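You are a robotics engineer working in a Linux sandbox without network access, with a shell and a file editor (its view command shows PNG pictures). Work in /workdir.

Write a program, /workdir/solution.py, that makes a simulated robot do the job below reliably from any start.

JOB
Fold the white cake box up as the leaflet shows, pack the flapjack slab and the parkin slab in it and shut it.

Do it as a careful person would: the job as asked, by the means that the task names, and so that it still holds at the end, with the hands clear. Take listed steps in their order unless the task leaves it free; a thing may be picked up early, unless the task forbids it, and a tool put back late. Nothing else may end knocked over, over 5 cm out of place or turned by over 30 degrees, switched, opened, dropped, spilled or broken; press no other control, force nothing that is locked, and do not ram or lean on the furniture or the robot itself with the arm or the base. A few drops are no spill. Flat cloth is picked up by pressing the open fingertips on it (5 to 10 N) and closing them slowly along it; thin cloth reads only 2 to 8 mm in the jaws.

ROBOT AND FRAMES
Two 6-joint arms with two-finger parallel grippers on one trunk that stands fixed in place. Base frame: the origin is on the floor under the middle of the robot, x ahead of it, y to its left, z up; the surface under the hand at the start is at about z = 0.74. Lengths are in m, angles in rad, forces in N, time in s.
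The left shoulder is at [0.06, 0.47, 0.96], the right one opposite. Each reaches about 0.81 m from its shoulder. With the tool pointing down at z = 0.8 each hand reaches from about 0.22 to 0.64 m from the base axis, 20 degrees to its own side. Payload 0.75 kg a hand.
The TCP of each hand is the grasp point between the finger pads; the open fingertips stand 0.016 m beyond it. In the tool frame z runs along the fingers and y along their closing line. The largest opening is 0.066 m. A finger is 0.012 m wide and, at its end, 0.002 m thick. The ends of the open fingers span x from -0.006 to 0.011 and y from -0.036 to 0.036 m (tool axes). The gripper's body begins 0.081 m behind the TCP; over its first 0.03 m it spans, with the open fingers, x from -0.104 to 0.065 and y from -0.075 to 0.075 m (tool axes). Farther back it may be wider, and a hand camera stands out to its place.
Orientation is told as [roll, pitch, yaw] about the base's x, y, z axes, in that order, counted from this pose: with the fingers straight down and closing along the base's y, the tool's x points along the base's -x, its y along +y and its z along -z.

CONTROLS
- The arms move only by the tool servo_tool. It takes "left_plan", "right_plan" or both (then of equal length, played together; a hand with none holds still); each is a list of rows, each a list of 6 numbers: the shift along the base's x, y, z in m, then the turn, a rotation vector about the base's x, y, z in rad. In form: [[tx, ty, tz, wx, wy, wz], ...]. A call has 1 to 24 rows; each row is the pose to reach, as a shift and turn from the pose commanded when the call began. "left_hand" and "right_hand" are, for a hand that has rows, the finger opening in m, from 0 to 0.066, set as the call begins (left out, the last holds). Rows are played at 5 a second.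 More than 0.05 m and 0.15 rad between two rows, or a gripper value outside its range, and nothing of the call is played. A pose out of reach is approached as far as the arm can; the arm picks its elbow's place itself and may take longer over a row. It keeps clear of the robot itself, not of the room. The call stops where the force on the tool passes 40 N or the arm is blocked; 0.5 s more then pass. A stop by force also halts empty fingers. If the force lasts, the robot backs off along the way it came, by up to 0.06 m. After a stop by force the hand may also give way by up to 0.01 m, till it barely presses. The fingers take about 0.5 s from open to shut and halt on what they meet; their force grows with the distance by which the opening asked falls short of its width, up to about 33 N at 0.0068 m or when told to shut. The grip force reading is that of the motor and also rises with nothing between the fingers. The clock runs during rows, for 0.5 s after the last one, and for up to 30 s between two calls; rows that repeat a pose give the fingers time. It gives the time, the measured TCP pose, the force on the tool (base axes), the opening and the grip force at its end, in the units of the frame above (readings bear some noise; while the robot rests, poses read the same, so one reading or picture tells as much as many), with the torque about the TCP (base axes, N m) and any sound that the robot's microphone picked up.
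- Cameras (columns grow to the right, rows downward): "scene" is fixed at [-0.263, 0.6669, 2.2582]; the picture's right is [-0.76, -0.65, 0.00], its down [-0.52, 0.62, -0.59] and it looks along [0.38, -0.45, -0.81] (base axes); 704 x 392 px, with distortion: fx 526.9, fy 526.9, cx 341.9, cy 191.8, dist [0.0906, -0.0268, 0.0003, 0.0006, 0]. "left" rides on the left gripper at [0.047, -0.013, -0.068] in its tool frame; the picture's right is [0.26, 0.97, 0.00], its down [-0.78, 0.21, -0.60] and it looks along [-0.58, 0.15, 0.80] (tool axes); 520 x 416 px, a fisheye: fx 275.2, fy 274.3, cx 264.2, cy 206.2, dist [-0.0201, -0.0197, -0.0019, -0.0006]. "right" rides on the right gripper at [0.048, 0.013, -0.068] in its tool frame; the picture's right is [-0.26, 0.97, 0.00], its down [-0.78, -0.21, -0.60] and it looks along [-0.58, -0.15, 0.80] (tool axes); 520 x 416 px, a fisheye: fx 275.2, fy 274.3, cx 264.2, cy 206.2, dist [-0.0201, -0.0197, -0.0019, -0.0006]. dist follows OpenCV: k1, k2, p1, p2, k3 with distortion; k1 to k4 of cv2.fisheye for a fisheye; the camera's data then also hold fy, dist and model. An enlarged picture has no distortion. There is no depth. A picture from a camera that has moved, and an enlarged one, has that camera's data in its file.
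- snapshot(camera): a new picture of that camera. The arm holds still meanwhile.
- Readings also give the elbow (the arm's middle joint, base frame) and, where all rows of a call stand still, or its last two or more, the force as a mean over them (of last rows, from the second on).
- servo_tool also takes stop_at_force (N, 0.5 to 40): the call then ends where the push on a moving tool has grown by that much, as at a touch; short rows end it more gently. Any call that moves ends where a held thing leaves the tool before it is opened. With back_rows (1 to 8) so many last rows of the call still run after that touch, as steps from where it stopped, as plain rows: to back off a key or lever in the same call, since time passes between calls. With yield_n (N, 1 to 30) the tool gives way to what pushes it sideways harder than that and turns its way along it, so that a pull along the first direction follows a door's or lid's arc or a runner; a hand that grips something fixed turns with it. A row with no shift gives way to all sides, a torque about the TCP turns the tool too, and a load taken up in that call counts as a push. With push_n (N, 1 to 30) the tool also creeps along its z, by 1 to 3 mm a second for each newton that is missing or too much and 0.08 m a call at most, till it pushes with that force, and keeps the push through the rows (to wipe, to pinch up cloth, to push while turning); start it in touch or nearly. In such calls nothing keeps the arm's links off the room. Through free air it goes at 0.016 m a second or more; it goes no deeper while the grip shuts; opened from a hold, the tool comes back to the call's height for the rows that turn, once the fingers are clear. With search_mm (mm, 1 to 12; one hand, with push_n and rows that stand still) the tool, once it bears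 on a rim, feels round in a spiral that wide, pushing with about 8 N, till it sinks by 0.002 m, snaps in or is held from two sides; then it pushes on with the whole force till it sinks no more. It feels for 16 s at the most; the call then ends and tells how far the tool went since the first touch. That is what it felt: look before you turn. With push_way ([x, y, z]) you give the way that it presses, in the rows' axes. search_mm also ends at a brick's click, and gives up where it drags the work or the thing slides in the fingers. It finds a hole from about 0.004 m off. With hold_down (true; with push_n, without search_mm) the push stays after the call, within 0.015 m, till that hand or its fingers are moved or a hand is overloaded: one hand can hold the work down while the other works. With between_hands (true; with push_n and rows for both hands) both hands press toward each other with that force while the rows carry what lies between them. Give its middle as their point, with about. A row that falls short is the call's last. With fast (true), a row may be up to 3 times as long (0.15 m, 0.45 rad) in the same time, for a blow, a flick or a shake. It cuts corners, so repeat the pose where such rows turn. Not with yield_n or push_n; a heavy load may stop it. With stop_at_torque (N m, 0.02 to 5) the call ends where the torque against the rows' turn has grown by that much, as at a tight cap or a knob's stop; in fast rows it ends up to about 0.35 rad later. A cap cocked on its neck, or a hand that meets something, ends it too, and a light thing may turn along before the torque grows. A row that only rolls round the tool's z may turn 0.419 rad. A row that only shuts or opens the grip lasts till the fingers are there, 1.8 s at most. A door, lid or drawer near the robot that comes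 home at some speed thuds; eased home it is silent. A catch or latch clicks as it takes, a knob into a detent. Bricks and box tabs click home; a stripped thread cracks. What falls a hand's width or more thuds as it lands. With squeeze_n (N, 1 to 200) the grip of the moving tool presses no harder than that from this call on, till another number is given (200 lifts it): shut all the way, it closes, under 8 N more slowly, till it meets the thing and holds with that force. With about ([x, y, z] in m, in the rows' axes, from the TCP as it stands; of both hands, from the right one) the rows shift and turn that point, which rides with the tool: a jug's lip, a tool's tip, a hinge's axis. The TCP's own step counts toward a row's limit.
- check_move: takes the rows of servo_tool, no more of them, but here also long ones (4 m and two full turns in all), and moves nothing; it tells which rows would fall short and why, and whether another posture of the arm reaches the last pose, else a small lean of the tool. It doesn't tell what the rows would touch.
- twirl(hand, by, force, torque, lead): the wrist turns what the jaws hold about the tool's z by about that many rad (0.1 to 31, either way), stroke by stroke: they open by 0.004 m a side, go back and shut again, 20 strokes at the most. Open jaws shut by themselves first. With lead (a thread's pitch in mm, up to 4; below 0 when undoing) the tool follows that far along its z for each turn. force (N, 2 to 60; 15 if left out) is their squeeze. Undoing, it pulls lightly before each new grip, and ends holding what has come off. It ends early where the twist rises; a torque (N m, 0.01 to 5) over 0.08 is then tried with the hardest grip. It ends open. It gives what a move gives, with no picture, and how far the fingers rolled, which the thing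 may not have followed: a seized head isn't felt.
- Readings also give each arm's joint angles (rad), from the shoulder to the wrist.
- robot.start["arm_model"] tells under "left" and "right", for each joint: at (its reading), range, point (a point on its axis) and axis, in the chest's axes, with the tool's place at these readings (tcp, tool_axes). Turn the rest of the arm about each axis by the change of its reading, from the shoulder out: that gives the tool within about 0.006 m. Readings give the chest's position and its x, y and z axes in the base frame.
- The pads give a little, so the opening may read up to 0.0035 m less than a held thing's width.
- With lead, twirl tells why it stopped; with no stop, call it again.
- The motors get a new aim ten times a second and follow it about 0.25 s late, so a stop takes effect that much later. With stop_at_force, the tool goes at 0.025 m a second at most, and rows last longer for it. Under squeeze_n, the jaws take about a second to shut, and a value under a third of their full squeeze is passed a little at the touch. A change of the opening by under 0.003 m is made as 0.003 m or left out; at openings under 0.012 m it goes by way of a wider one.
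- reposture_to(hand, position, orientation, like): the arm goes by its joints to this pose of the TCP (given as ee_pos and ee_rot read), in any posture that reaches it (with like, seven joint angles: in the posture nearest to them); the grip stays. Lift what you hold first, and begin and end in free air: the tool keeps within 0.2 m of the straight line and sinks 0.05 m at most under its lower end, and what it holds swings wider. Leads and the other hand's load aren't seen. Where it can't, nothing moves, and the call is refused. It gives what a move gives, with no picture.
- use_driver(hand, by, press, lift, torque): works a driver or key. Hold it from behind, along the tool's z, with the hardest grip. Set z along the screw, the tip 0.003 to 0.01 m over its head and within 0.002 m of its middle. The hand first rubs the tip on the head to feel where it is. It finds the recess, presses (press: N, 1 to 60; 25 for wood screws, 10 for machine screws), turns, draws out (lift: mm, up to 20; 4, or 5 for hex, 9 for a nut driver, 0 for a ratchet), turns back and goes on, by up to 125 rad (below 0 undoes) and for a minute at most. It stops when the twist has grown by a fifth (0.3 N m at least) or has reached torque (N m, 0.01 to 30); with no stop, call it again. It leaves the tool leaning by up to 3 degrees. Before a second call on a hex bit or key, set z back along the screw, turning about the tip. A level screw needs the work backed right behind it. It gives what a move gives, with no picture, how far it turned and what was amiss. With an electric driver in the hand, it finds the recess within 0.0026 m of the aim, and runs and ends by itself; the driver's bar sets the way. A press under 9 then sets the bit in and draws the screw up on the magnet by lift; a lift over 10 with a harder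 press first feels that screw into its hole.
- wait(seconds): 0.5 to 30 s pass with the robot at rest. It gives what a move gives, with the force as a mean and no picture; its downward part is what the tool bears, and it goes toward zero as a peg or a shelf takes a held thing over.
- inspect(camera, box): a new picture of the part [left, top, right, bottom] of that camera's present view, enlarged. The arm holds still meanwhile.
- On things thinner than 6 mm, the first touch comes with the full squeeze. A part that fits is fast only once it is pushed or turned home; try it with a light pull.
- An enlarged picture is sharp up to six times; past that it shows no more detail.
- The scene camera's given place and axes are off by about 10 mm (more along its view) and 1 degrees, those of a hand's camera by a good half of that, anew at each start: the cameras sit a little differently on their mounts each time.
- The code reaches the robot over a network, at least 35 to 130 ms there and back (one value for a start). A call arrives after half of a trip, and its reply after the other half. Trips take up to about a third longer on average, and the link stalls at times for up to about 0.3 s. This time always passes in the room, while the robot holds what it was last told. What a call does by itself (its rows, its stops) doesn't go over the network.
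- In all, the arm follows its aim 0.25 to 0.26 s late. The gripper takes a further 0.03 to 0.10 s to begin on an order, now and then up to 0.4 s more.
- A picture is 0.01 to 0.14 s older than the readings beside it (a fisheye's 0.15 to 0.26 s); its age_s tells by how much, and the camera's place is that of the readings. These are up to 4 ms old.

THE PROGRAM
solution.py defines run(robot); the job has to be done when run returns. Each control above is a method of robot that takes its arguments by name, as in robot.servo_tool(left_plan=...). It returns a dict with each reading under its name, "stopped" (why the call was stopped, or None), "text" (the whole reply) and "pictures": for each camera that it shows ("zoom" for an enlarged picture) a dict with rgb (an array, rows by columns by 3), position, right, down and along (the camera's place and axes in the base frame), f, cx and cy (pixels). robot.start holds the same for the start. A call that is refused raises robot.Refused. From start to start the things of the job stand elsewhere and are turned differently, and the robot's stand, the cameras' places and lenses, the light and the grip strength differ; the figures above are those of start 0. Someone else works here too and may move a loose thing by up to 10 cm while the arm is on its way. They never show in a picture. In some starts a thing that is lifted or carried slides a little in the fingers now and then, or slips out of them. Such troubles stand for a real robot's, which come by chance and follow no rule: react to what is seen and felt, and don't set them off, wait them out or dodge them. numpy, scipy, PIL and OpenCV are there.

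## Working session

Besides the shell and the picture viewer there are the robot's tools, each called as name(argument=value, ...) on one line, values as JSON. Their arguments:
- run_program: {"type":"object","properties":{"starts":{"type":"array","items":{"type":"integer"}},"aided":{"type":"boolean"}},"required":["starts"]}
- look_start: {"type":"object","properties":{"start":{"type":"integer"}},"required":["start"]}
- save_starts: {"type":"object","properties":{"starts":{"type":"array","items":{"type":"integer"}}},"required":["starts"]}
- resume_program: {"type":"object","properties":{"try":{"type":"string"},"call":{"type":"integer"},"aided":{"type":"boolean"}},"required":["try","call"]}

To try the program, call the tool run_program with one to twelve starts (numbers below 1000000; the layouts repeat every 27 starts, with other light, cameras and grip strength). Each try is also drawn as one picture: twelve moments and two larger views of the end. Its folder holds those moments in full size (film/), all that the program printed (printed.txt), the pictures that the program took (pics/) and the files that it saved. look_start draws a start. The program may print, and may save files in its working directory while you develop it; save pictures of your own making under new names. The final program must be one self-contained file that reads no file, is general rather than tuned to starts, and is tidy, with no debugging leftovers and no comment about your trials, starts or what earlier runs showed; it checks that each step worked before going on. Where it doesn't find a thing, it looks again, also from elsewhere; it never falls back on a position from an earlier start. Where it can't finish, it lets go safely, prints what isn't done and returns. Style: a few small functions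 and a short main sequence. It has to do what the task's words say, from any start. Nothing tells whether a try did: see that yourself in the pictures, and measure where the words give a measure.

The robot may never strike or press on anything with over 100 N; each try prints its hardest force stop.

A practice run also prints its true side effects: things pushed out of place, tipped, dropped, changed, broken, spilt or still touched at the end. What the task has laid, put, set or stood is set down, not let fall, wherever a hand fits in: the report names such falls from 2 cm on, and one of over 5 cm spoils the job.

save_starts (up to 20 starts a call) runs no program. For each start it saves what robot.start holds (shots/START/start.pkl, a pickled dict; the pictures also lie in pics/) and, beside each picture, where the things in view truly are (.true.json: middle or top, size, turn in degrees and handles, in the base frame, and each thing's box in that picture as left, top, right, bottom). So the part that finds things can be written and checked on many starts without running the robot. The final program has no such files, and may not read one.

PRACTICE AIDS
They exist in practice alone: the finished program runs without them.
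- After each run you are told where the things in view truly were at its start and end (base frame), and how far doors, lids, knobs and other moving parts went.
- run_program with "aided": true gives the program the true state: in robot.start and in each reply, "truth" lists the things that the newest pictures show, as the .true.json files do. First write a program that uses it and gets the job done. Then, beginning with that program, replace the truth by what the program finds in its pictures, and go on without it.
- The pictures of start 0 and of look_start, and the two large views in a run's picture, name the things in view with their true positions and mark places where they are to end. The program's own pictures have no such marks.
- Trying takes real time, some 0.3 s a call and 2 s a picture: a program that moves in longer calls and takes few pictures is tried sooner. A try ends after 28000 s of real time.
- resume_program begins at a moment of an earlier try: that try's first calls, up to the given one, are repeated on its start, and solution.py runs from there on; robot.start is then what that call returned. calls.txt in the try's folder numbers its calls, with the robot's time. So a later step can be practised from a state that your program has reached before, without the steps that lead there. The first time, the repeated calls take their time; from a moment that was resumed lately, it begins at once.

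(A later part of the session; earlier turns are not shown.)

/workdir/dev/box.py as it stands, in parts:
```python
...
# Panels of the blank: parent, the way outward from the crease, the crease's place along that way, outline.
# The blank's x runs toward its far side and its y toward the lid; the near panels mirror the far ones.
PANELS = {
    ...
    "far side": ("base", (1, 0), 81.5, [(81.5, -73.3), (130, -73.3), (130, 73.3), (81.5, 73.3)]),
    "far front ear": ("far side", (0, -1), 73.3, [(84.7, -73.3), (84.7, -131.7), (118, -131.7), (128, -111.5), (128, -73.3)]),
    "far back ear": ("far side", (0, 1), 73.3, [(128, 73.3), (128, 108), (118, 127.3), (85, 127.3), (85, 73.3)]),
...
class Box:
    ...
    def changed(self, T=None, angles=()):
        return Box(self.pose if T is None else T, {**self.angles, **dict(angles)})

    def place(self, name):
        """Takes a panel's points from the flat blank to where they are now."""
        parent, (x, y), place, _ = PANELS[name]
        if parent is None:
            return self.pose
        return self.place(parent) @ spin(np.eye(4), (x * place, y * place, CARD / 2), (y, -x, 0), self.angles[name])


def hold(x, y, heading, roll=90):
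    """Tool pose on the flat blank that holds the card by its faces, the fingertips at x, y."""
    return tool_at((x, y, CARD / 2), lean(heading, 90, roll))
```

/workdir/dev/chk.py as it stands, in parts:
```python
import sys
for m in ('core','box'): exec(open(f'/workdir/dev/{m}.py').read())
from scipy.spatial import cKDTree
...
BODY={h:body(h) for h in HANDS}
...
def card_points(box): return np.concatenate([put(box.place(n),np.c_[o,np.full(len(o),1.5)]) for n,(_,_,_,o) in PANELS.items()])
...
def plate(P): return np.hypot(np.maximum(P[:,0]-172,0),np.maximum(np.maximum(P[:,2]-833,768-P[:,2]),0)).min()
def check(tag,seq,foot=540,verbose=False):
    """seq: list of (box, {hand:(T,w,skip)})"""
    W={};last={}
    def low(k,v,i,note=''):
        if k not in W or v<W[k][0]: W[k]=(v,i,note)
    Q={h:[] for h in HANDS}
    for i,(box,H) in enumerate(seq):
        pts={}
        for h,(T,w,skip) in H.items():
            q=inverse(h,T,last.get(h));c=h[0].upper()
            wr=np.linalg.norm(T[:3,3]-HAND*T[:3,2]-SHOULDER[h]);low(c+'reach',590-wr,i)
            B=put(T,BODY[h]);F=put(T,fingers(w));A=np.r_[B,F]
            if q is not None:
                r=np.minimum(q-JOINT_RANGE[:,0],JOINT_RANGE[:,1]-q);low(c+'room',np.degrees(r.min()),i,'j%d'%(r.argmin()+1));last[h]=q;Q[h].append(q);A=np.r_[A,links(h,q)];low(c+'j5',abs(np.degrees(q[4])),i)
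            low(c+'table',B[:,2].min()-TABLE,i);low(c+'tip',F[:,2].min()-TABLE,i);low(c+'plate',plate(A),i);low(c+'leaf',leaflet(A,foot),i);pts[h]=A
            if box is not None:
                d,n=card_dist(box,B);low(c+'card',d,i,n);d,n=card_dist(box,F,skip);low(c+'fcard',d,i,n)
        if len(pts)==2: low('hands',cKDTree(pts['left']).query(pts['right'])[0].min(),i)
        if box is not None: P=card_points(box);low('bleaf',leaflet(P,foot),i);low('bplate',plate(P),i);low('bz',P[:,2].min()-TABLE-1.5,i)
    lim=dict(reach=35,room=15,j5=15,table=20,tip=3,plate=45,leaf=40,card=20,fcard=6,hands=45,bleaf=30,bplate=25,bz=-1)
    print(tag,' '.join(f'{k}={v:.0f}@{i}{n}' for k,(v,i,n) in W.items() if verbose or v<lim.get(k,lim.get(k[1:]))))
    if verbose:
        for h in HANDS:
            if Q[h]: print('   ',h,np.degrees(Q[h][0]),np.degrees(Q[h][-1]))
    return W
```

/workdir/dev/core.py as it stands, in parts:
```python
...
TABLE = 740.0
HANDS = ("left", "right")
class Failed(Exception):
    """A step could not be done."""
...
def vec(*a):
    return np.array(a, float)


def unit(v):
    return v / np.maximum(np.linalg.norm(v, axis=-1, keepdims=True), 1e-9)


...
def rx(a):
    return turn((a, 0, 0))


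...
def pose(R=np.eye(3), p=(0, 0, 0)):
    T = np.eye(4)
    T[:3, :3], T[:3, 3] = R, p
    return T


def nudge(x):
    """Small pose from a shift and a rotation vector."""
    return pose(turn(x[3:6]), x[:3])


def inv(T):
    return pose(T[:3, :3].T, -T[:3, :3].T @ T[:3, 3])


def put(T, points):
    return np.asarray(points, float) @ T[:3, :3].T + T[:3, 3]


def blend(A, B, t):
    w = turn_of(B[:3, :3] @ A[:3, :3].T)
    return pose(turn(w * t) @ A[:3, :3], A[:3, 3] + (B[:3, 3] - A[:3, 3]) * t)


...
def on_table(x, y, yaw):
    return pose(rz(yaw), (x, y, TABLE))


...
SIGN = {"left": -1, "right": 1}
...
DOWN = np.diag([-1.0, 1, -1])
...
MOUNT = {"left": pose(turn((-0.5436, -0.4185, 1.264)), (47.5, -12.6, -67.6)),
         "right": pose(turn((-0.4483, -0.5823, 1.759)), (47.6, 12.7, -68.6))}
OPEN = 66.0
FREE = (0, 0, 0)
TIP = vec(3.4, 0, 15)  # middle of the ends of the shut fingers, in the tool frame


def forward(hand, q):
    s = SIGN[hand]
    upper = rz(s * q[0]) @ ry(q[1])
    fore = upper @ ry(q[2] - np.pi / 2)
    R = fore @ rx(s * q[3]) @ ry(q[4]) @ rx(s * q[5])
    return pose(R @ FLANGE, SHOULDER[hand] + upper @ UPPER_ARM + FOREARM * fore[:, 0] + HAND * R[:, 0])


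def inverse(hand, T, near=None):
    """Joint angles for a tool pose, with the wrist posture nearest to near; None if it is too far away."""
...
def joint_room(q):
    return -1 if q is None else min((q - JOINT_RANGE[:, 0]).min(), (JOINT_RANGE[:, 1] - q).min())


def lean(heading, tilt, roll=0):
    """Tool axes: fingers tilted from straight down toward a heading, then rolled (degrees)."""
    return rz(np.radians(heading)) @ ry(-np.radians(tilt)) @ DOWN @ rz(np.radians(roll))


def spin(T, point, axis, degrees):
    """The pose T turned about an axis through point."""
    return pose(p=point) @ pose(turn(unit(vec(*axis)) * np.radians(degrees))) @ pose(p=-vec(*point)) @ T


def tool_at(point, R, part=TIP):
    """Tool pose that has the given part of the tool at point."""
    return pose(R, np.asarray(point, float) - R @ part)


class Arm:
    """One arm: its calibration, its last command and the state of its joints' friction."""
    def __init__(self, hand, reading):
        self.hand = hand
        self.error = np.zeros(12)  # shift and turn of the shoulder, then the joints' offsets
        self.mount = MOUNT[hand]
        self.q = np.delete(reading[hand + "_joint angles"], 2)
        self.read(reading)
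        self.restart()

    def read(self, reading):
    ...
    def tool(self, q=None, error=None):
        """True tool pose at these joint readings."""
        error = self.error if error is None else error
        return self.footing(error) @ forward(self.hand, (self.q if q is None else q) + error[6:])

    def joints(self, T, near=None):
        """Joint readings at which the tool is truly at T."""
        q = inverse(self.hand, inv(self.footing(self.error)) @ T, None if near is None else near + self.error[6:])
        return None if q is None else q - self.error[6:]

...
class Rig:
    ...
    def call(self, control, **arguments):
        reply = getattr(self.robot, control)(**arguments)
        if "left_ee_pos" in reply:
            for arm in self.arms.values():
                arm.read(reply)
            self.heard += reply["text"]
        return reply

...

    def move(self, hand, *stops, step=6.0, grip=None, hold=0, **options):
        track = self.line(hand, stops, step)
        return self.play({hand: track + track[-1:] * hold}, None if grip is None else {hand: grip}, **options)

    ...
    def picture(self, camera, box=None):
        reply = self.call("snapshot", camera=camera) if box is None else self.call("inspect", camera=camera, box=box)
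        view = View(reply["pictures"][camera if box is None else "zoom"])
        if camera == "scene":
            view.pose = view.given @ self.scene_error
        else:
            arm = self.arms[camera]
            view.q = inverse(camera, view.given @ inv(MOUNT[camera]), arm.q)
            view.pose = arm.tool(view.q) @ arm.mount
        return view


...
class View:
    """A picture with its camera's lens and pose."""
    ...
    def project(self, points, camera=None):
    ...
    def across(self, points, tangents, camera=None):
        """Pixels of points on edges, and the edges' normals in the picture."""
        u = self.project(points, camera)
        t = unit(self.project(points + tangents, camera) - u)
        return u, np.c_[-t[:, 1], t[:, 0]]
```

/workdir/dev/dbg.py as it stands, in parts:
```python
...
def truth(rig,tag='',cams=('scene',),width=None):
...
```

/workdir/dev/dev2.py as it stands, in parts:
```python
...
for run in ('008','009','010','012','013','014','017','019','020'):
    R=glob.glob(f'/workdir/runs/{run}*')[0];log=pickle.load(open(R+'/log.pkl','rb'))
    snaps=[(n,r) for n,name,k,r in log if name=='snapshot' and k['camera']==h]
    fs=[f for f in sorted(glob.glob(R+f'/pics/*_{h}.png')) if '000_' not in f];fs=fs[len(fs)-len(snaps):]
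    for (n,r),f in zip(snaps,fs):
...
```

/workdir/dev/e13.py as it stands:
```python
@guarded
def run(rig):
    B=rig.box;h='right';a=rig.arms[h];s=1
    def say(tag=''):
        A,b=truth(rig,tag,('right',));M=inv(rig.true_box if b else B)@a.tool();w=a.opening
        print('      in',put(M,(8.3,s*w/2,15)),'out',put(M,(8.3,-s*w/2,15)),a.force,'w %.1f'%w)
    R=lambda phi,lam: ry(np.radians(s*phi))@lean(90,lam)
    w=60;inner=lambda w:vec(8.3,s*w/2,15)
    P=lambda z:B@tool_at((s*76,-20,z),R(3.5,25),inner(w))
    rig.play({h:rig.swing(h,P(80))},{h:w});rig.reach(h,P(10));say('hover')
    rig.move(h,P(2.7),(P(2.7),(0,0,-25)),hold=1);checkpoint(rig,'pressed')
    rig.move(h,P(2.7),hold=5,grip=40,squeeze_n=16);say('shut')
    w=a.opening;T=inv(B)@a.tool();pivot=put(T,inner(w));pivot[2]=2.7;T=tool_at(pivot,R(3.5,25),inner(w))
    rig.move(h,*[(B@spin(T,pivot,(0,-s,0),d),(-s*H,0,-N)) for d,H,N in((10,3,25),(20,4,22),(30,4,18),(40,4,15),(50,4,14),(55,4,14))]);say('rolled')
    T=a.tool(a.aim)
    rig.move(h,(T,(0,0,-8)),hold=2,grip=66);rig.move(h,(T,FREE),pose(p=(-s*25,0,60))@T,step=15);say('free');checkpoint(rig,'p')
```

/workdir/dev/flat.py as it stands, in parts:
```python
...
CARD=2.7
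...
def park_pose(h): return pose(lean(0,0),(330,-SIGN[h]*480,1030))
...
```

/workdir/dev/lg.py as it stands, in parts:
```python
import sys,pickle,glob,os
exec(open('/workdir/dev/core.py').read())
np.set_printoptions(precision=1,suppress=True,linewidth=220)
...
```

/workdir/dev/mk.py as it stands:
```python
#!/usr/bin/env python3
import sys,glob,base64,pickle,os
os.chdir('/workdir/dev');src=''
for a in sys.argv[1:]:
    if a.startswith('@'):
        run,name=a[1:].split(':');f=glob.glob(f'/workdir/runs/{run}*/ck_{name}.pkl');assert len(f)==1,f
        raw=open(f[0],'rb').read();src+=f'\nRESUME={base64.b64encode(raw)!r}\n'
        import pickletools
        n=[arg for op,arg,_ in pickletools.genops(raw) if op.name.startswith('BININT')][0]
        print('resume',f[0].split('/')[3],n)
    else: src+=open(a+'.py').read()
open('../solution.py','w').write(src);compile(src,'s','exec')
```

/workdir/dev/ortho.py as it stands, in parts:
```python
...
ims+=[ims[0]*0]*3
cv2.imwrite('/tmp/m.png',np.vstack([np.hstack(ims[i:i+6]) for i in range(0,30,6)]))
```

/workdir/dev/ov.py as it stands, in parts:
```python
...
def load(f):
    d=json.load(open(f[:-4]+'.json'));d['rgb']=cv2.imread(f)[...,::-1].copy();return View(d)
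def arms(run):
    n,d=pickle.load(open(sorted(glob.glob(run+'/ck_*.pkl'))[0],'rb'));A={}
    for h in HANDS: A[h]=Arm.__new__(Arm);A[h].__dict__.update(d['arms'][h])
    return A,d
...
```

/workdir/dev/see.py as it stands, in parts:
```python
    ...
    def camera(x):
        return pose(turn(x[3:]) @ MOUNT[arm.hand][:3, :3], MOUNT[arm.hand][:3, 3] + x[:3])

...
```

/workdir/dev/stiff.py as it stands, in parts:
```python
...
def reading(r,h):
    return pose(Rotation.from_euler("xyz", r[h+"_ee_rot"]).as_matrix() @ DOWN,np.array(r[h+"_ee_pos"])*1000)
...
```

```bash
cd /workdir/dev; python3 - <<'E'
s=open('chk.py').read()
s=s.replace("q=inverse(h,T,last.get(h));","q=inverse(h,T,last.get(h,np.array([.9,.5,1.2,0,.6,0])));")
s=s.replace("def check(tag,seq,foot=540,verbose=False):","LIM=dict(reach=30,room=10,j5=15,table=15,plate=35,leaf=25,card=10,fcard=3,hands=35,bleaf=20,bplate=20)\ndef check(tag,seq,foot=540,verbose=False,quiet=False):")
a=s.index("    lim=dict(");b=s.index("    print(tag")
s=s[:a]+"    sc={k:v/LIM.get(k,LIM.get(k[1:])) for k,(v,i,n) in W.items() if k in LIM or k[1:] in LIM}\n    if quiet: return -np.log(np.exp(-5*np.array(list(sc.values()))).sum())/5\n"+s[b:]
s=s.replace("if verbose or v<lim.get(k,lim.get(k[1:]))","if sc.get(k,9)<1.6")
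s+='''
def optimise(tag,f,x0,sd,n=260,foot=540,seed=0):
    rng=np.random.default_rng(seed);x=np.array(x0,float);sd=np.array(sd,float);best=check('',f(*x),foot,quiet=True)
    for i in range(n):
        y=x+sd*rng.normal(size=len(x))*(rng.random(len(x))<.5)*(1-.8*i/n);v=check('',f(*y),foot,quiet=True)
        if v>best: x,best=y,v
    check(f'{tag} {best:.2f} {x}',f(*x),foot,True);return x
F,K='right','left';ALL=list(PANELS)
def at(x,y,yaw,angles={}): return Box(on_table(x,y,np.radians(yaw))).changed(angles=angles)
def tilted(b,point,axis,deg,angles={}): return b.changed(b.pose@spin(np.eye(4),point,axis,deg),angles)
'''
open('chk.py','w').write(s)
E
cat > c1.py <<'E'
exec(open('/workdir/dev/chk.py').read())
def pinch(b,lam,flip):
    R=rx(np.radians(3))@lean(0,lam,flip);part=vec(8.3 if flip==0 else -1.5,28 if flip==0 else -28,15);T=tool_at((106,-70,3),R,part)
    return [(b,{F:(b.pose@spin(T,(106,-70,3),(-1,0,0),a),56,ALL)}) for a in (0,25,48)]
def grab(b,hd,roll,e=42):
    bb=b.changed(angles={'far front ear':e});return [(bb,{F:(bb.place('far front ear')@hold(107,-100,hd,roll),3,['far front ear'])})]
if sys.argv[1]=='1':
  for flip in (0,180):
    optimise(f'pinch {flip}',lambda Y,yaw,lam:pinch(at(345,Y,yaw),lam,flip),(-80,0,30),(30,0,6),100)
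  for roll in (90,-90):
    optimise(f'grab {roll}',lambda hd:grab(at(345,-90,0),hd,roll),(90,),(10,),40)
else:
  for r1,r2 in ((90,90),(90,-90),(-90,90),(-90,-90)):
    def f(X,Y,yaw,beta,hd,u,X2,Y2,yaw2):
        bb=tilted(at(X,Y,yaw),(-130,0,0),(0,-1,0),beta,{'far front ear':40});S=hold(99,u,hd,r2)
        seq=[(bb,{F:(bb.place('far front ear')@hold(107,-100,90,r1),3,['far front ear']),K:(bb.place('far side')@S,50,['far side'])})]
        for t,be,th in ((0,beta,50),(.5,beta/2,70),(1,0,90),(1,0,126)):
            b2=tilted(at(X+(X2-X)*t,Y+(Y2-Y)*t,yaw+(yaw2-yaw)*t),(-130,0,0),(0,-1,0),be,{'far side':th,'far front ear':20});seq.append((b2,{K:(b2.place('far side')@S,3,['far side'])}))
        return seq
    optimise(f'far {r1} {r2}',f,(330,0,0,40,-145,20,340,30,0),(15,25,6,4,5,8,15,25,6))
E
python3 c1.py 1 & python3 c1.py 2 > /tmp/o2; wait; cat /tmp/o2
```

```text
pinch 0 1.66 [-186.    0.   12.] 
    right [ 26.  31. 110.  -6.  27.  31.] [ 44.  50.  81. -41.  78.  58.]
pinch 180 1.87 [-193.    0.    8.] 
    right [  25.   31.  109.   -1.   31. -154.] [  43.   50.   81.  -38.   80. -123.]
grab 90 1.54 [77.] Rtable=24@0
    right [ 21.  37. 114.  99.  37. -63.] [ 21.  37. 114.  99.  37. -63.]
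grab -90 1.81 [90.] 
    right [ 18.  40. 105.  75.  47. 137.] [ 18.  40. 105.  75.  47. 137.]
far 90 90 1.43 [ 332.   19.    0.   51. -150.   27.  369.  130.   13.] Lj5=23@4
    left [ 38.  37.  73.  47.  83. 128.] [ 42.  32. 125.  19. -23. 114.]
    right [ 54.   6. 133.  -7. -25.  37.] [ 54.   6. 133.  -7. -25.  37.]
far 90 -90 1.49 [ 348.   14.    3.   52. -151.   35.  370.  167.   11.] 
    left [ 37.  37.  71.  47.  83. -50.] [ 36.  30. 131.   5. -26. -58.]
    right [ 48.   7. 131. -23. -27.  47.] [ 48.   7. 131. -23. -27.  47.]
far -90 90 1.60 [ 353.    3.    5.   54. -150.   23.  359.  169.   10.] 
    left [ 39.  36.  71.  47.  79. 132.] [ 36.  30. 131.   4. -27. 123.]
    right [ 46.   7. 134. 151.  30.  49.] [ 46.   7. 134. 151.  30.  49.]
far -90 -90 1.47 [ 350.   19.    5.   50. -151.   36.  370.  167.   14.] 
    left [ 36.  38.  71.  48.  84. -50.] [ 37.  29. 131.  14. -26. -63.]
    right [ 46.  10. 129. 147.  27.  57.] [ 46.  10. 129. 147.  27.  57.]
```

```bash
cd /workdir/dev; python3 - <<'E'
s=open('chk.py').read()
s=s.replace("            q=inverse(h,T,last.get(h,np.array([.9,.5,1.2,0,.6,0])));","""            if h in last and h in seq[i-1][1]:
                for t in (.2,.4,.6,.8):
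                    q=inverse(h,blend(seq[i-1][1][h][0],T,t),last[h])
                    if q is not None: last[h]=q;low(h[0].upper()+'j5',abs(np.degrees(q[4])),i)
            q=inverse(h,T,last.get(h,np.array([.9,.5,1.2,0,.6,0])));""")
open('chk.py','w').write(s)
E
cat > c2.py <<'E'
exec(open('/workdir/dev/chk.py').read())
if sys.argv[1]=='1':
  for r1,r2 in ((90,90),(90,-90),(-90,90),(-90,-90)):
    def f(X,Y,yaw,beta,hd,u,X2,Y2,yaw2):
        bb=tilted(at(X,Y,yaw),(-130,0,0),(0,-1,0),beta,{'far front ear':40});S=hold(99,u,hd,r2)
        seq=[(bb,{F:(bb.place('far front ear')@hold(107,-100,90,r1),3,['far front ear']),K:(bb.place('far side')@S,50,['far side'])})]
        for t,be,th in ((0,beta,50),(.5,beta/2,70),(1,0,90),(1,0,126)):
            b2=tilted(at(X+(X2-X)*t,Y+(Y2-Y)*t,yaw+(yaw2-yaw)*t),(-130,0,0),(0,-1,0),be,{'far side':th,'far front ear':20});seq.append((b2,{K:(b2.place('far side')@S,3,['far side'])}))
        return seq
    optimise(f'far {r1} {r2}',lambda Y,beta,hd,u,Y2:f(345,Y,0,beta,hd,u,345,Y2,0),(60,50,-175,30,60),(25,4,5,8,25),120)
else:
  for r1,r2 in ((90,90),(90,-90),(-90,90),(-90,-90)):
    def f(X,Y,beta,hd1,u1,hd,u,Y2,yaw):
        A={'far side':92,'far front ear':20};bb=tilted(at(X,Y,yaw),(118,0,0),(0,1,0),beta,A);S=hold(-99,u,hd,r2);G=hold(99,u1,hd1,r1)
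        b0=at(345,Y,0,A)
        seq=[(b0,{K:(b0.place('far side')@G,3,['far side'])}),(bb,{K:(bb.place('far side')@G,3,['far side']),F:(bb.place('near side')@S,50,['near side'])})]
        for t,be,th in ((0,beta,50),(.5,beta/2,70),(1,0,90),(1,0,126)):
            b2=tilted(at(X+(365-X)*t,Y+(Y2-Y)*t,yaw),(118,0,0),(0,1,0),be,{**A,'near side':th});seq.append((b2,{F:(b2.place('near side')@S,3,['near side'])}))
        return seq
    optimise(f'near {r1} {r2}',lambda X,Y,beta,hd1,u1,hd,u,Y2:f(X,Y,beta,hd1,u1,hd,u,Y2,0),(320,30,35,-160,40,15,-30,-60),(15,25,4,5,8,5,8,25),200)
E
python3 c2.py 1 & python3 c2.py 2 > /tmp/o2; wait; cat /tmp/o2
```

```text
far 90 90 -0.71 [ 151.   37. -179.   11.  -27.] Rj5=9@0 Lreach=-14@3 Lroom=-6@4j6
    left [ 31.  62.  35.  31. 127. 130.] [ 64.  54.  68. -44.  49. 181.]
    right [ 55.  30.  97. -50.  -9.  91.] [ 55.  30.  97. -50.  -9.  91.]
far 90 -90 2.15 [  91.   69. -183.   33.   97.] 
    left [ 49.  25.  75.  14.  96. -42.] [ 57.  38. 102. -60.  37.  17.]
    right [ 73.  11. 127.  34. -39.  -7.] [ 73.  11. 127.  34. -39.  -7.]
far -90 90 -0.71 [ 151.   37. -179.   11.  -27.] Rj5=9@0 Lreach=-14@3 Lroom=-6@4j6
    left [ 31.  62.  35.  31. 127. 130.] [ 64.  54.  68. -44.  49. 181.]
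    right [ 56.  30.  98. -43.  -9. -96.] [ 56.  30.  98. -43.  -9. -96.]
far -90 -90 1.32 [  73.   52. -169.   44.   23.] Rj5=23@0 Lreach=46@0 Lj5=24@4
    left [ 36.  39.  63.  32. 101. -50.] [ 57.  39. 100. -68.  24.  23.]
    right [  58.   13.  123.    4.  -23. -152.] [  58.   13.  123.    4.  -23. -152.]
near 90 90 -0.56 [ 367.   61.   18. -178.   90.  -19.  -53.    5.] Lreach=40@1 Lleaf=39@1 Lfcard=0@0far back ear Rreach=-16@5 Rroom=3@4j4 Rplate=0@1
    left [ 41.  39.  89.   0.  49. 130.] [ 34.  53.  61.  11.  79. 121.]
    right [ 87.  64.  59. 114. -95.  30.] [ 66.  52.  66. 172. -81. -22.]
near 90 -90 1.15 [ 298.   63.   40. -144.   19.    6.  -37.  -65.] Rplate=41@4
    left [36. 40. 97. 59. 33. 77.] [ 30.  53.  74.  52.  74. 108.]
    right [ 87.  35.  86. -58.  63.  24.] [ 44.  49.  79.  30.  77. -57.]
near -90 90 -0.35 [ 389.   32.   19. -175.   93.  -35.  -67. -208.] Lreach=7@1 Lroom=8@1j2 Lleaf=18@1 Lfcard=0@0far back ear bleaf=29@1 Rreach=2@2 Rroom=-2@2j5 Rplate=0@1 Rcard=6@2near side Rfcard=3@2near front ear
    left [ 43.  41.  84.   3.  50. -50.] [ 34.  62.  43.  14.  87. -57.]
    right [  82.   68.   52.  119. -106.   26.] [ 43.  47.  90. 175. -91. -56.]
near -90 -90 1.19 [ 257.   55.   43. -154.   35.   -0.  -56.  -55.] Rplate=43@4
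    left [ 39.  40.  92.  34.  35. -78.] [ 34.  52.  73.  45.  79. -65.]
    right [ 90.  32.  87. -51.  71.  22.] [ 45.  50.  76.  25.  82. -55.]
```

```bash
cd /workdir/dev; cat > track.py <<'E'


# ---------------------------------------------------------------- finding the box in pictures

SLOTS = [np.array([(26.5, -72), (26.5, -67.5), (63.5, -67.5), (63.5, -72)]) + (shift, 0) for shift in (0, -90)]


def along_outline(outline, spacing, inset):
    """Points along an anticlockwise outline, with their outward normals."""
    rows = []
    for a, b in zip(outline, np.roll(outline, -1, 0)):
        length = np.linalg.norm(b - a)
        for t in np.arange(inset, length - inset + 1e-6, spacing):
            rows.append([*(a + (b - a) * t / length), 0, (b[1] - a[1]) / length, (a[0] - b[0]) / length, 0])
    return np.array(rows).reshape(-1, 6)


RIMS = {name: along_outline(panel[3], 4, 3) for name, panel in PANELS.items()}
RIMS["base"] = np.concatenate([RIMS["base"]] + [along_outline(slot, 4, 2.2) for slot in SLOTS])
RIM = np.concatenate(list(RIMS.values()))
RIM_PANEL = np.concatenate([np.full(len(rim), k) for k, rim in enumerate(RIMS.values())])


def places(box):
    return np.array([box.place(name) for name in PANELS])


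def carry(frames, points):
    """Each point by its own frame."""
    return np.einsum("nij,nj->ni", frames[:, :3, :3], points) + frames[:, :3, 3]


def shadow(view, box, camera):
    """Which pixels the card covers."""
    def paint(name, outline, value):
        flat = along_outline(outline, 6, 0)[:, :3] + (0, 0, CARD / 2)
        cv2.fillPoly(mask, [np.int32(view.project(put(box.place(name), flat), camera) * 8)], value, shift=3)

    mask = np.zeros(view.rgb.shape[:2], np.uint8)
    paint("base", PANELS["base"][3], 1)
    for slot in SLOTS:
        paint("base", slot, 0)
    for name in CREASES:
        paint(name, PANELS[name][3], 1)
    return mask


def silhouette(view, box, camera):
    """The rim points that should stand against the background: index, flat point, pixel and outward normal."""
    frames = places(box)
    eye = np.array([put(inv(T), camera[:3, 3]) for T in frames])[RIM_PANEL]
    points = RIM[:, :3].copy()
    points[:, 2] = CARD * ((eye[:, 2] > CARD / 2) != (((eye - points) * RIM[:, 3:]).sum(1) > 0))
    frames = frames[RIM_PANEL]
    here = carry(frames, points)
    u, n = view.across(here, carry(frames, points + np.cross((0, 0, 1), RIM[:, 3:])) - here, camera)
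    n *= np.sign(((view.project(carry(frames, points + RIM[:, 3:]), camera) - u) * n).sum(1))[:, None]
    beyond = u[:, None] + vec(2, 4, 6)[:, None] * n[:, None]
    covered = map_coordinates(shadow(view, box, camera), [beyond[..., 1], beyond[..., 0]], order=0, cval=1).any(1)
    keep = np.flatnonzero(~covered & (unit(put(inv(camera), here))[:, 2] > 0.45))
    return keep, points[keep], u[keep], n[keep]


def card_edges(view, u, n, span):
    """Along each normal: offsets, and how much the picture there looks like a step from card to wood."""
    offsets = np.arange(-span - 2.5, span + 2.6, 0.5)
    colours = np.nan_to_num(view.colours(u[:, None] + offsets[:, None] * n[:, None]))
    red, blue = colours[..., 0], colours[..., 2]
    pale = blue / (red + 1)
    step = np.maximum(blue[:, 4:-6] - blue[:, 6:-4], 0) / (blue[:, :-10] + 1)
    likely = (pale[:, :-10] > 0.72) & (blue[:, :-10] > 70) & (pale[:, 10:] < 0.72) & (red[:, 10:] > 35) & (blue[:, 10:] < 0.75 * blue[:, :-10])
    return offsets[5:-5], (step * likely / 0.15) ** 2


def align(model, views, spread, blurs, x=None):
    """Fit model(x) -> (box, camera poses) to the card's edges in the views; spread is the prior's deviation.
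    Returns x, its deviation, and for each view the rim points that were looked for and those that were found."""
    x = np.zeros(len(spread)) if x is None else x
    for blur in blurs:
        box, cameras = model(x)
        trials = [(places(b), c) for b, c in (model(x + d) for d in np.diag(spread * 0.01))]
        lines = []
        for k, view in enumerate(views):
            index, points, u, n = silhouette(view, box, cameras[k])
            J = np.array([((view.project(carry(f[RIM_PANEL[index]], points), c[k]) - u) * n).sum(1) for f, c in trials]).T * 100
            offsets, likely = card_edges(view, u, n, np.ceil(3 * blur + 1))
            lines.append((index, J, likely))
        J, likely = np.concatenate([l[1] for l in lines]), np.concatenate([l[2] for l in lines])
        likely /= np.maximum(likely.sum(1, keepdims=True), 2)
        change = np.zeros(len(x))
        for _ in range(6):
            chance = likely * np.exp(-0.5 * ((offsets - (J @ change)[:, None]) / blur) ** 2)
            total = chance.sum(1)
            weight, target = total / (total + 0.05), chance @ offsets / (total + 1e-9)
            trust = J.T * weight / (1.5 * blur) ** 2
            information = trust @ J + np.eye(len(x))
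            change = np.linalg.solve(information, trust @ target - x / spread)
        x = x + change * spread
    found = np.split(weight > 0.5, np.cumsum([len(l[0]) for l in lines])[:-1])
    return x, np.sqrt(np.diag(np.linalg.inv(information))) * spread, [(l[0], l[0][f]) for l, f in zip(lines, found)]
E
python3 - <<'E'
s=open('/workdir/dev/core.py').read()
s=s.replace('''    def move(self, hand''','''    def posture(self, hand, T, near=REST):
        """Go by the joints, through free air, to the posture for T that is nearest to near."""
        arm = self.arms[hand]
        q = arm.joints(T, near)
        if joint_room(q) < 0:
            raise Failed(f"the {hand} arm cannot reach its work")
        goal = forward(hand, q - arm.sag)
        self.call("reposture_to", hand=hand, position=list(goal[:3, 3] / 1000), like=list(np.insert(q, 2, 0)),
                  orientation=list(Rotation.from_matrix(goal[:3, :3] @ DOWN).as_euler("xyz")))
        arm.command, arm.aim, arm.slack, arm.push = goal, q, np.zeros(6), np.zeros(3)

    def move(self, hand''',1)
s=s.replace("FREE = (0, 0, 0)\n","FREE = (0, 0, 0)\nREST = vec(0.9, 0.5, 1.2, 0, 0.6, 0)\n")
open('/workdir/dev/core.py','w').write(s)
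E
cat > g1.py <<'E'
exec(open('/workdir/dev/chk.py').read())
rng=np.random.default_rng(1);b=at(336,4,1);out={}
for h in HANDS:
    L=[];s=SIGN[h]
    while len(L)<36:
        R=lean(rng.uniform(-180,180),rng.uniform(0,58),rng.uniform(-180,180));p=vec(rng.uniform(230,480),rng.uniform(-260,360),TABLE+rng.uniform(70,130));T=tool_at(p,R)
        W=None;q=inverse(h,T,REST)
        if joint_room(q)<.2 or abs(q[4])<.25: continue
        C=T@MOUNT[h];P=unit(put(inv(C),card_points(b)))
        if (P[:,2]>.68).mean()<.62 or C[2,2]>-.5: continue
        if check('',[(None,{h:(T,66,[])})],600,quiet=True)<1.2 or put(T,BODY[h])[:,2].min()<TABLE+80: continue
        L.append((q,T))
    O=[L.pop()]
    while L: k=np.argmin([abs(l[0]-O[-1][0]).max() for l in L]);O.append(L.pop(k))
    out[h]=[np.round(q,3).tolist() for q,T in O];print(h,np.degrees(np.min(out[h],0)),np.degrees(np.max(out[h],0)))
open('e14.py','w').write(f'QS={out}\n'+'''
@guarded
def run(rig):
    for h in HANDS:
        a=rig.arms[h]
        for i,q in enumerate(QS[h]):
            q=np.array(q);t=rig.robot.last.get('time')
            try: rig.posture(h,a.tool(q),q)
            except rig.robot.Refused as e: print(i,e);continue
            r=rig.robot.last
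            if i<3: print(r['time'],np.degrees(a.q-q),[l[:150] for l in r['text'].split('\\n') if not l.startswith(('time','left','right','chest'))])
            rig.call('wait',seconds=.5);rig.picture(h)
        rig.posture(h,park_pose(h))
    truth(rig)
''')
E
python3 g1.py; ./mk.py core see flat dbg @008:cal e14
```

```text
left [  10.  -12.   61. -130.  -27. -152.] [ 73.  49. 146.  68.  96. 143.]
right [  17.    6.   63. -138.  -20. -156.] [ 77.  50. 128.  59.  79. 149.]
resume 008_start11 36
```

resume_program(try="008_start11", call=36, aided=true)

```text
start 11: the program ran to its end; ended at 275 s after 220 calls; force stops 0; side effects: none; picture: runs/022_start11/film.png
truly, at the start (base frame, m): white cake box middle [0.336, 0.004, 0.741], turned 1.0 degrees; flapjack slab middle [0.413, -0.319, 0.75], turned -60.0 degrees; white cake box inside top [0.336, 0.006, 0.743], turned 1.0 degrees; parkin slab middle [0.545, 0.309, 0.75], turned 88.0 degrees; white cake box back wall middle [0.333, 0.105, 0.741], turned to -0.0 degrees (shut 90.0, open 0.0); white cake box lid middle [0.331, 0.2, 0.741], turned to 0.0 degrees (shut 90.0, open 0.0); white cake box left back ear middle [0.228, 0.102, 0.741], turned to 0.0 degrees (shut 90.0, open 0.0); white cake box right back ear middle [0.439, 0.107, 0.741], turned to 0.0 degrees (shut 90.0, open 0.0); white cake box left lid wing middle [0.236, 0.201, 0.741], turned to 0.0 degrees (shut 90.0, open 0.0); white cake box right lid wing middle [0.427, 0.206, 0.741], turned to 0.0 degrees (shut 90.0, open 0.0); white cake box lid flap middle [0.329, 0.291, 0.741], turned to 0.0 degrees (shut 90.0, open 0.0); white cake box left side middle [0.23, 0.002, 0.741], turned to -0.0 degrees (shut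 90.0, open 0.0); white cake box right side middle [0.441, 0.007, 0.741], turned to -0.0 degrees (shut 90.0, open 0.0); white cake box left front ear middle [0.232, -0.101, 0.741], turned to -0.0 degrees (shut 90.0, open 0.0); white cake box front wall middle [0.338, -0.097, 0.741], turned to -0.0 degrees (shut 90.0, open 0.0); white cake box wall top middle [0.338, -0.124, 0.741], turned to -0.0 degrees (shut 90.0, open 0.0)
truly, at the end (base frame, m): white cake box middle [0.336, 0.004, 0.741], turned 1.0 degrees; flapjack slab middle [0.413, -0.319, 0.75], turned -60.0 degrees; white cake box inside top [0.336, 0.006, 0.743], turned 1.0 degrees; parkin slab middle [0.545, 0.309, 0.75], turned 88.0 degrees; white cake box lid flap middle [0.329, 0.291, 0.741], turned to 0.0 degrees (shut 90.0, open 0.0); white cake box lid middle [0.331, 0.2, 0.741], turned to 0.0 degrees (shut 90.0, open 0.0); white cake box right lid wing middle [0.427, 0.206, 0.741], turned to 0.0 degrees (shut 90.0, open 0.0); white cake box left lid wing middle [0.236, 0.201, 0.741], turned to 0.0 degrees (shut 90.0, open 0.0); white cake box inner wall middle [0.339, -0.151, 0.741], turned to 0.0 degrees (shut 90.0, open 0.0); white cake box wall top middle [0.338, -0.124, 0.741], turned to -0.0 degrees (shut 90.0, open 0.0)
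truly, parts that move: white cake box back wall turns from 90 (shut) to 0 (open) degrees: -0 at the start, -0 to -0 on the way, -0 at the end; white cake box lid turns from 90 (shut) to 0 (open) degrees: 0 at the start, 0 to 0 on the way, 0 at the end; white cake box left back ear turns from 90 (shut) to 0 (open) degrees: 0 at the start, 0 to 0 on the way, 0 at the end; white cake box right back ear turns from 90 (shut) to 0 (open) degrees: 0 at the start, 0 to 0 on the way, 0 at the end; white cake box left lid wing turns from 90 (shut) to 0 (open) degrees: 0 at the start, 0 to 0 on the way, 0 at the end; white cake box right lid wing turns from 90 (shut) to 0 (open) degrees: 0 at the start, 0 to 0 on the way, 0 at the end; white cake box lid flap turns from 90 (shut) to 0 (open) degrees: 0 at the start, 0 to 0 on the way, 0 at the end; white cake box left side turns from 90 (shut) to 0 (open) degrees: -0 at the start, -0 to -0 on the way, -0 at the end
81.0 [ 0.1  0.1  1.8 -0.9 -0.7  1.4] []
83.2 [ 0.4  1.5  0.8 -1.6 -0.5  1.1] []
85.5 [ 0.7  1.3  0.7 -1.5 -0.6  1.7] []
181.4 [ 0.8  0.4  2.  -1.5 -1.1  1.9] []
185.3 [ 0.8  1.4  1.2 -1.7 -1.6  2.3] []
187.8 [ 1.   1.3  1.  -1.7 -1.2  2.4] []
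256  |  | ([0.336, 0.004, 0.741], 1.0, 0)
```

```bash
cd /workdir/dev; cat > an1.py <<'E'
exec(open('/workdir/dev/ov.py').read().split("if __name__")[0])
np.set_printoptions(precision=2,suppress=True,linewidth=200)
A,d=arms('/workdir/runs/008_start11');log=pickle.load(open(glob.glob('/workdir/runs/022*/log.pkl')[0],'rb'))
for h in HANDS: print(h,np.degrees(A[h].sag),np.degrees(A[h].error[6:]))
prev={}
for i,(n,name,k,r) in enumerate(log):
    if name=='reposture_to' and i%9==1:
        h=k['hand'];G=pose(Rotation.from_euler('xyz',k['orientation']).as_matrix()@DOWN,np.array(k['position'])*1000);A[h].read(r);q=A[h].q;qg=inverse(h,G,q);A[h].read(log[i+1][3])
        print(h,np.degrees(qg).round(),np.degrees(q-qg),np.degrees(A[h].q-q).round(1),A[h].reading[:3,3]-G[:3,3])
E
python3 an1.py
```

```text
left [-0.44  0.15 -0.91  1.24  0.83 -1.27] [ 0.6  -0.08  0.29 -1.86 -1.06  3.18]
right [-1.11  0.08 -1.08  1.41  1.32 -1.93] [-0.15  0.26 -0.28 -0.07 -0.2  -0.22]
left [  28.   24.  104.   -9.   59. -104.] [-0.34  0.22  0.94  0.33  0.1   0.09] [ 0.1  0.3 -0.2 -0.3 -0.  -0.1] [-4.72  4.66 -6.  ]
left [  35.   13.  116.   14.   55. -130.] [-0.22  0.23  0.92 -0.14 -0.3   0.4 ] [-0.   0.1 -0.1  0.1  0.1 -0. ] [-3.4   4.28 -5.09]
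left [  44.   39.   70.   -3.   73. -113.] [-0.08  0.25  1.32  0.01 -0.4   0.27] [ 0.   0.2 -0.2 -0.   0.  -0. ] [-3.51  4.26 -8.9 ]
left [ 34.  36.  78.  -3.  69. -60.] [ 0.06  2.14 -0.24  0.02  0.57 -0.26] [-0.  -0.   0.1  0.1 -0.1  0. ] [ -4.67   2.55 -17.01]
left [ 52.  32.  82.  -2.  67. -35.] [-0.25  0.48  0.99 -0.18  0.12 -0.39] [ 0.   0.  -0.1  0.  -0.1  0.1] [-2.08  6.44 -8.57]
left [53. 27. 92. -5. 72. -7.] [ 0.15  1.92 -0.08 -0.25 -0.07 -0.39] [-0.  -0.2  0.3  0.1 -0.   0.1] [ -2.92   2.75 -13.06]
left [ 29.   0. 142.   2.  39. -26.] [-0.43  0.    0.17  0.5  -0.19  0.24] [ 0.3  0.   0.1 -0.7  0.2  0.2] [-1.05  1.66 -0.83]
left [  46.    6.  130.    9.   26. -127.] [-0.42  0.01  1.04  0.47  0.22 -0.3 ] [ 0.   0.2 -0.1  0.2 -0.1 -0.2] [-4.05  6.11 -5.6 ]
left [ 30.  37.  81.  26.  67. -76.] [ 0.35  0.53  0.88 -0.34 -0.1  -0.46] [-0.  -0.   0.   0.1 -0.  -0.1] [-6.36  1.56 -8.63]
left [ 73.  39.  69. -19.  82.  12.] [-0.13  2.1   0.73  0.43  0.19 -0.34] [ 0.  -0.1 -0.  -0.2 -0.1  0. ] [ -1.82   7.32 -20.18]
left [ 72.  43.  63. -14.  70.  92.] [ 0.04  0.57  0.75  0.37  0.43 -0.25] [-0.   0.   0.1 -0.1 -0.2  0.2] [ -2.71   5.41 -10.11]
left [ 46.  17. 121.  67.  25.  86.] [-0.2   1.53 -0.12 -0.58  0.17  0.86] [-0.  -0.   0.1  0.1 -0.1 -0.1] [ -0.98   3.5  -11.66]
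left [ -4. -16. 113.   1.  84.  -5.] [ 0.67  0.89  0.43 -0.6  -0.22  0.67] [-0.3 -0.1  0.1  0.5  0.  -0.5] [-0.44 -1.27 -6.  ]
```

```bash
cd /workdir/dev; cat > lib.py <<'E'
import sys,pickle,glob,os,json,time
for m in ('core','see','box','track'): exec(open(f'/workdir/dev/{m}.py').read())
np.set_printoptions(precision=2,suppress=True,linewidth=200)
def load(f):
    d=json.load(open(f[:-4]+'.json'));d['rgb']=cv2.imread(f)[...,::-1].copy();return View(d)
def arms(run):
    n,d=pickle.load(open(sorted(glob.glob(glob.glob('/workdir/runs/'+run+'*')[0]+'/ck_*.pkl'))[0],'rb'));A={}
    for h in HANDS: A[h]=Arm.__new__(Arm);A[h].__dict__.update(d['arms'][h])
    return A,d
def shots(run):
    """(call number, hand, view, reply, last readings) of each hand picture of a run"""
    R=glob.glob(f'/workdir/runs/{run}*')[0];log=pickle.load(open(R+'/log.pkl','rb'));out=[]
    for h in HANDS:
        S=[];last=None
        for n,name,k,r in log:
            if 'left_ee_pos' in r: last=r
            if name=='snapshot' and k['camera']==h: S.append((n,r,last))
        fs=[f for f in sorted(glob.glob(R+f'/pics/*_{h}.png')) if '000_' not in f];fs=fs[len(fs)-len(S):]
        for (n,r,last),f in zip(S,fs):
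            v=load(f);v.file=f;v.hand=h;v.n=n;v.reply=r;v.last=last
            v.q=inverse(h,v.given@inv(MOUNT[h]),np.delete(last[h+'_joint angles'],2) if last else REST);out.append(v)
    return sorted(out,key=lambda v:v.n)
def overlay(v,box,cam,s=1.5,found=None):
    im=cv2.resize(v.rgb[...,::-1],None,fx=s,fy=s,interpolation=cv2.INTER_CUBIC).copy();idx,p,u,n=silhouette(v,box,cam)
    for i,a in zip(idx,u): cv2.circle(im,tuple(np.int32(((a+.5)*s-.5)*8)),9,(0,0,255) if found is None or i not in found else (0,160,0),-1,cv2.LINE_AA,3)
    cv2.putText(im,str(getattr(v,'n','')),(5,18),0,.6,(0,255,255),2);return im
def sheet(ims,cols):
    ims=list(ims)+[ims[0]*0]*(-len(ims)%cols);cv2.imwrite('/tmp/m.png',np.vstack([np.hstack(ims[i:i+cols]) for i in range(0,len(ims),cols)]))
E
cat > an2.py <<'E'
exec(open('/workdir/dev/lib.py').read())
A,d=arms('008');V=shots('022');box=Box(d['box']);S=vec(8,8,8,.03,.03,.03);ims=[];t=time.time()
for v in V:
    a=A[v.hand];C=a.tool(v.q)@a.mount
    x,sd,f=align(lambda x:(box,[C@nudge(x)]),[v],S,(10,6,3,1.5,.8,.6));v.meas=C@nudge(x);v.sd=sd;v.f=f[0]
    idx,p,u,n=silhouette(v,box,v.meas);off,L=card_edges(v,u,n,2);ok=L.sum(1)>1;e=(L@off)[ok]/L.sum(1)[ok]
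    v.edges=(p[ok],u[ok]+e[:,None]*n[ok],n[ok]);v.smooth=None if v.n%24!=1 and 0 else v.smooth
    if len(ims)<4 and v.n%18==4: ims.append(overlay(v,box,v.meas,1.3,f[0][1]))
    if v.n%12==4: print(v.n,len(f[0][0]),len(f[0][1]),'rms %.2f'%e.std(),put(v.meas@inv(a.mount),TIP)-put(a.tool(v.q),TIP),sd[:3])
print(time.time()-t);sheet(ims,2)
pickle.dump([(v.hand,v.q,v.edges,v.meas,v.file) for v in V],open('/tmp/cal.pkl','wb'))
E
python3 an2.py
```

```text
40 258 182 rms 0.34 [ 0.39  1.07 -2.58] [0.52 0.37 0.39]
52 249 176 rms 0.26 [ 0.82  0.33 -0.47] [0.24 0.57 0.2 ]
64 239 172 rms 0.31 [ 0.52  0.83 -0.61] [0.77 0.37 0.42]
76 238 183 rms 0.32 [0.52 0.03 0.36] [0.64 0.26 0.24]
88 292 218 rms 0.40 [-1.22  0.15 -0.38] [0.58 0.38 0.17]
100 323 236 rms 0.29 [-1.25  1.09 -0.49] [0.45 0.3  0.3 ]
112 234 196 rms 0.27 [ 0.36  1.64 -1.06] [0.45 0.34 0.46]
124 257 214 rms 0.23 [-0.75 -0.28 -0.64] [0.33 0.46 0.14]
136 324 295 rms 0.30 [-0.11  0.9  -3.58] [0.24 0.29 0.25]
8.859514474868774
```

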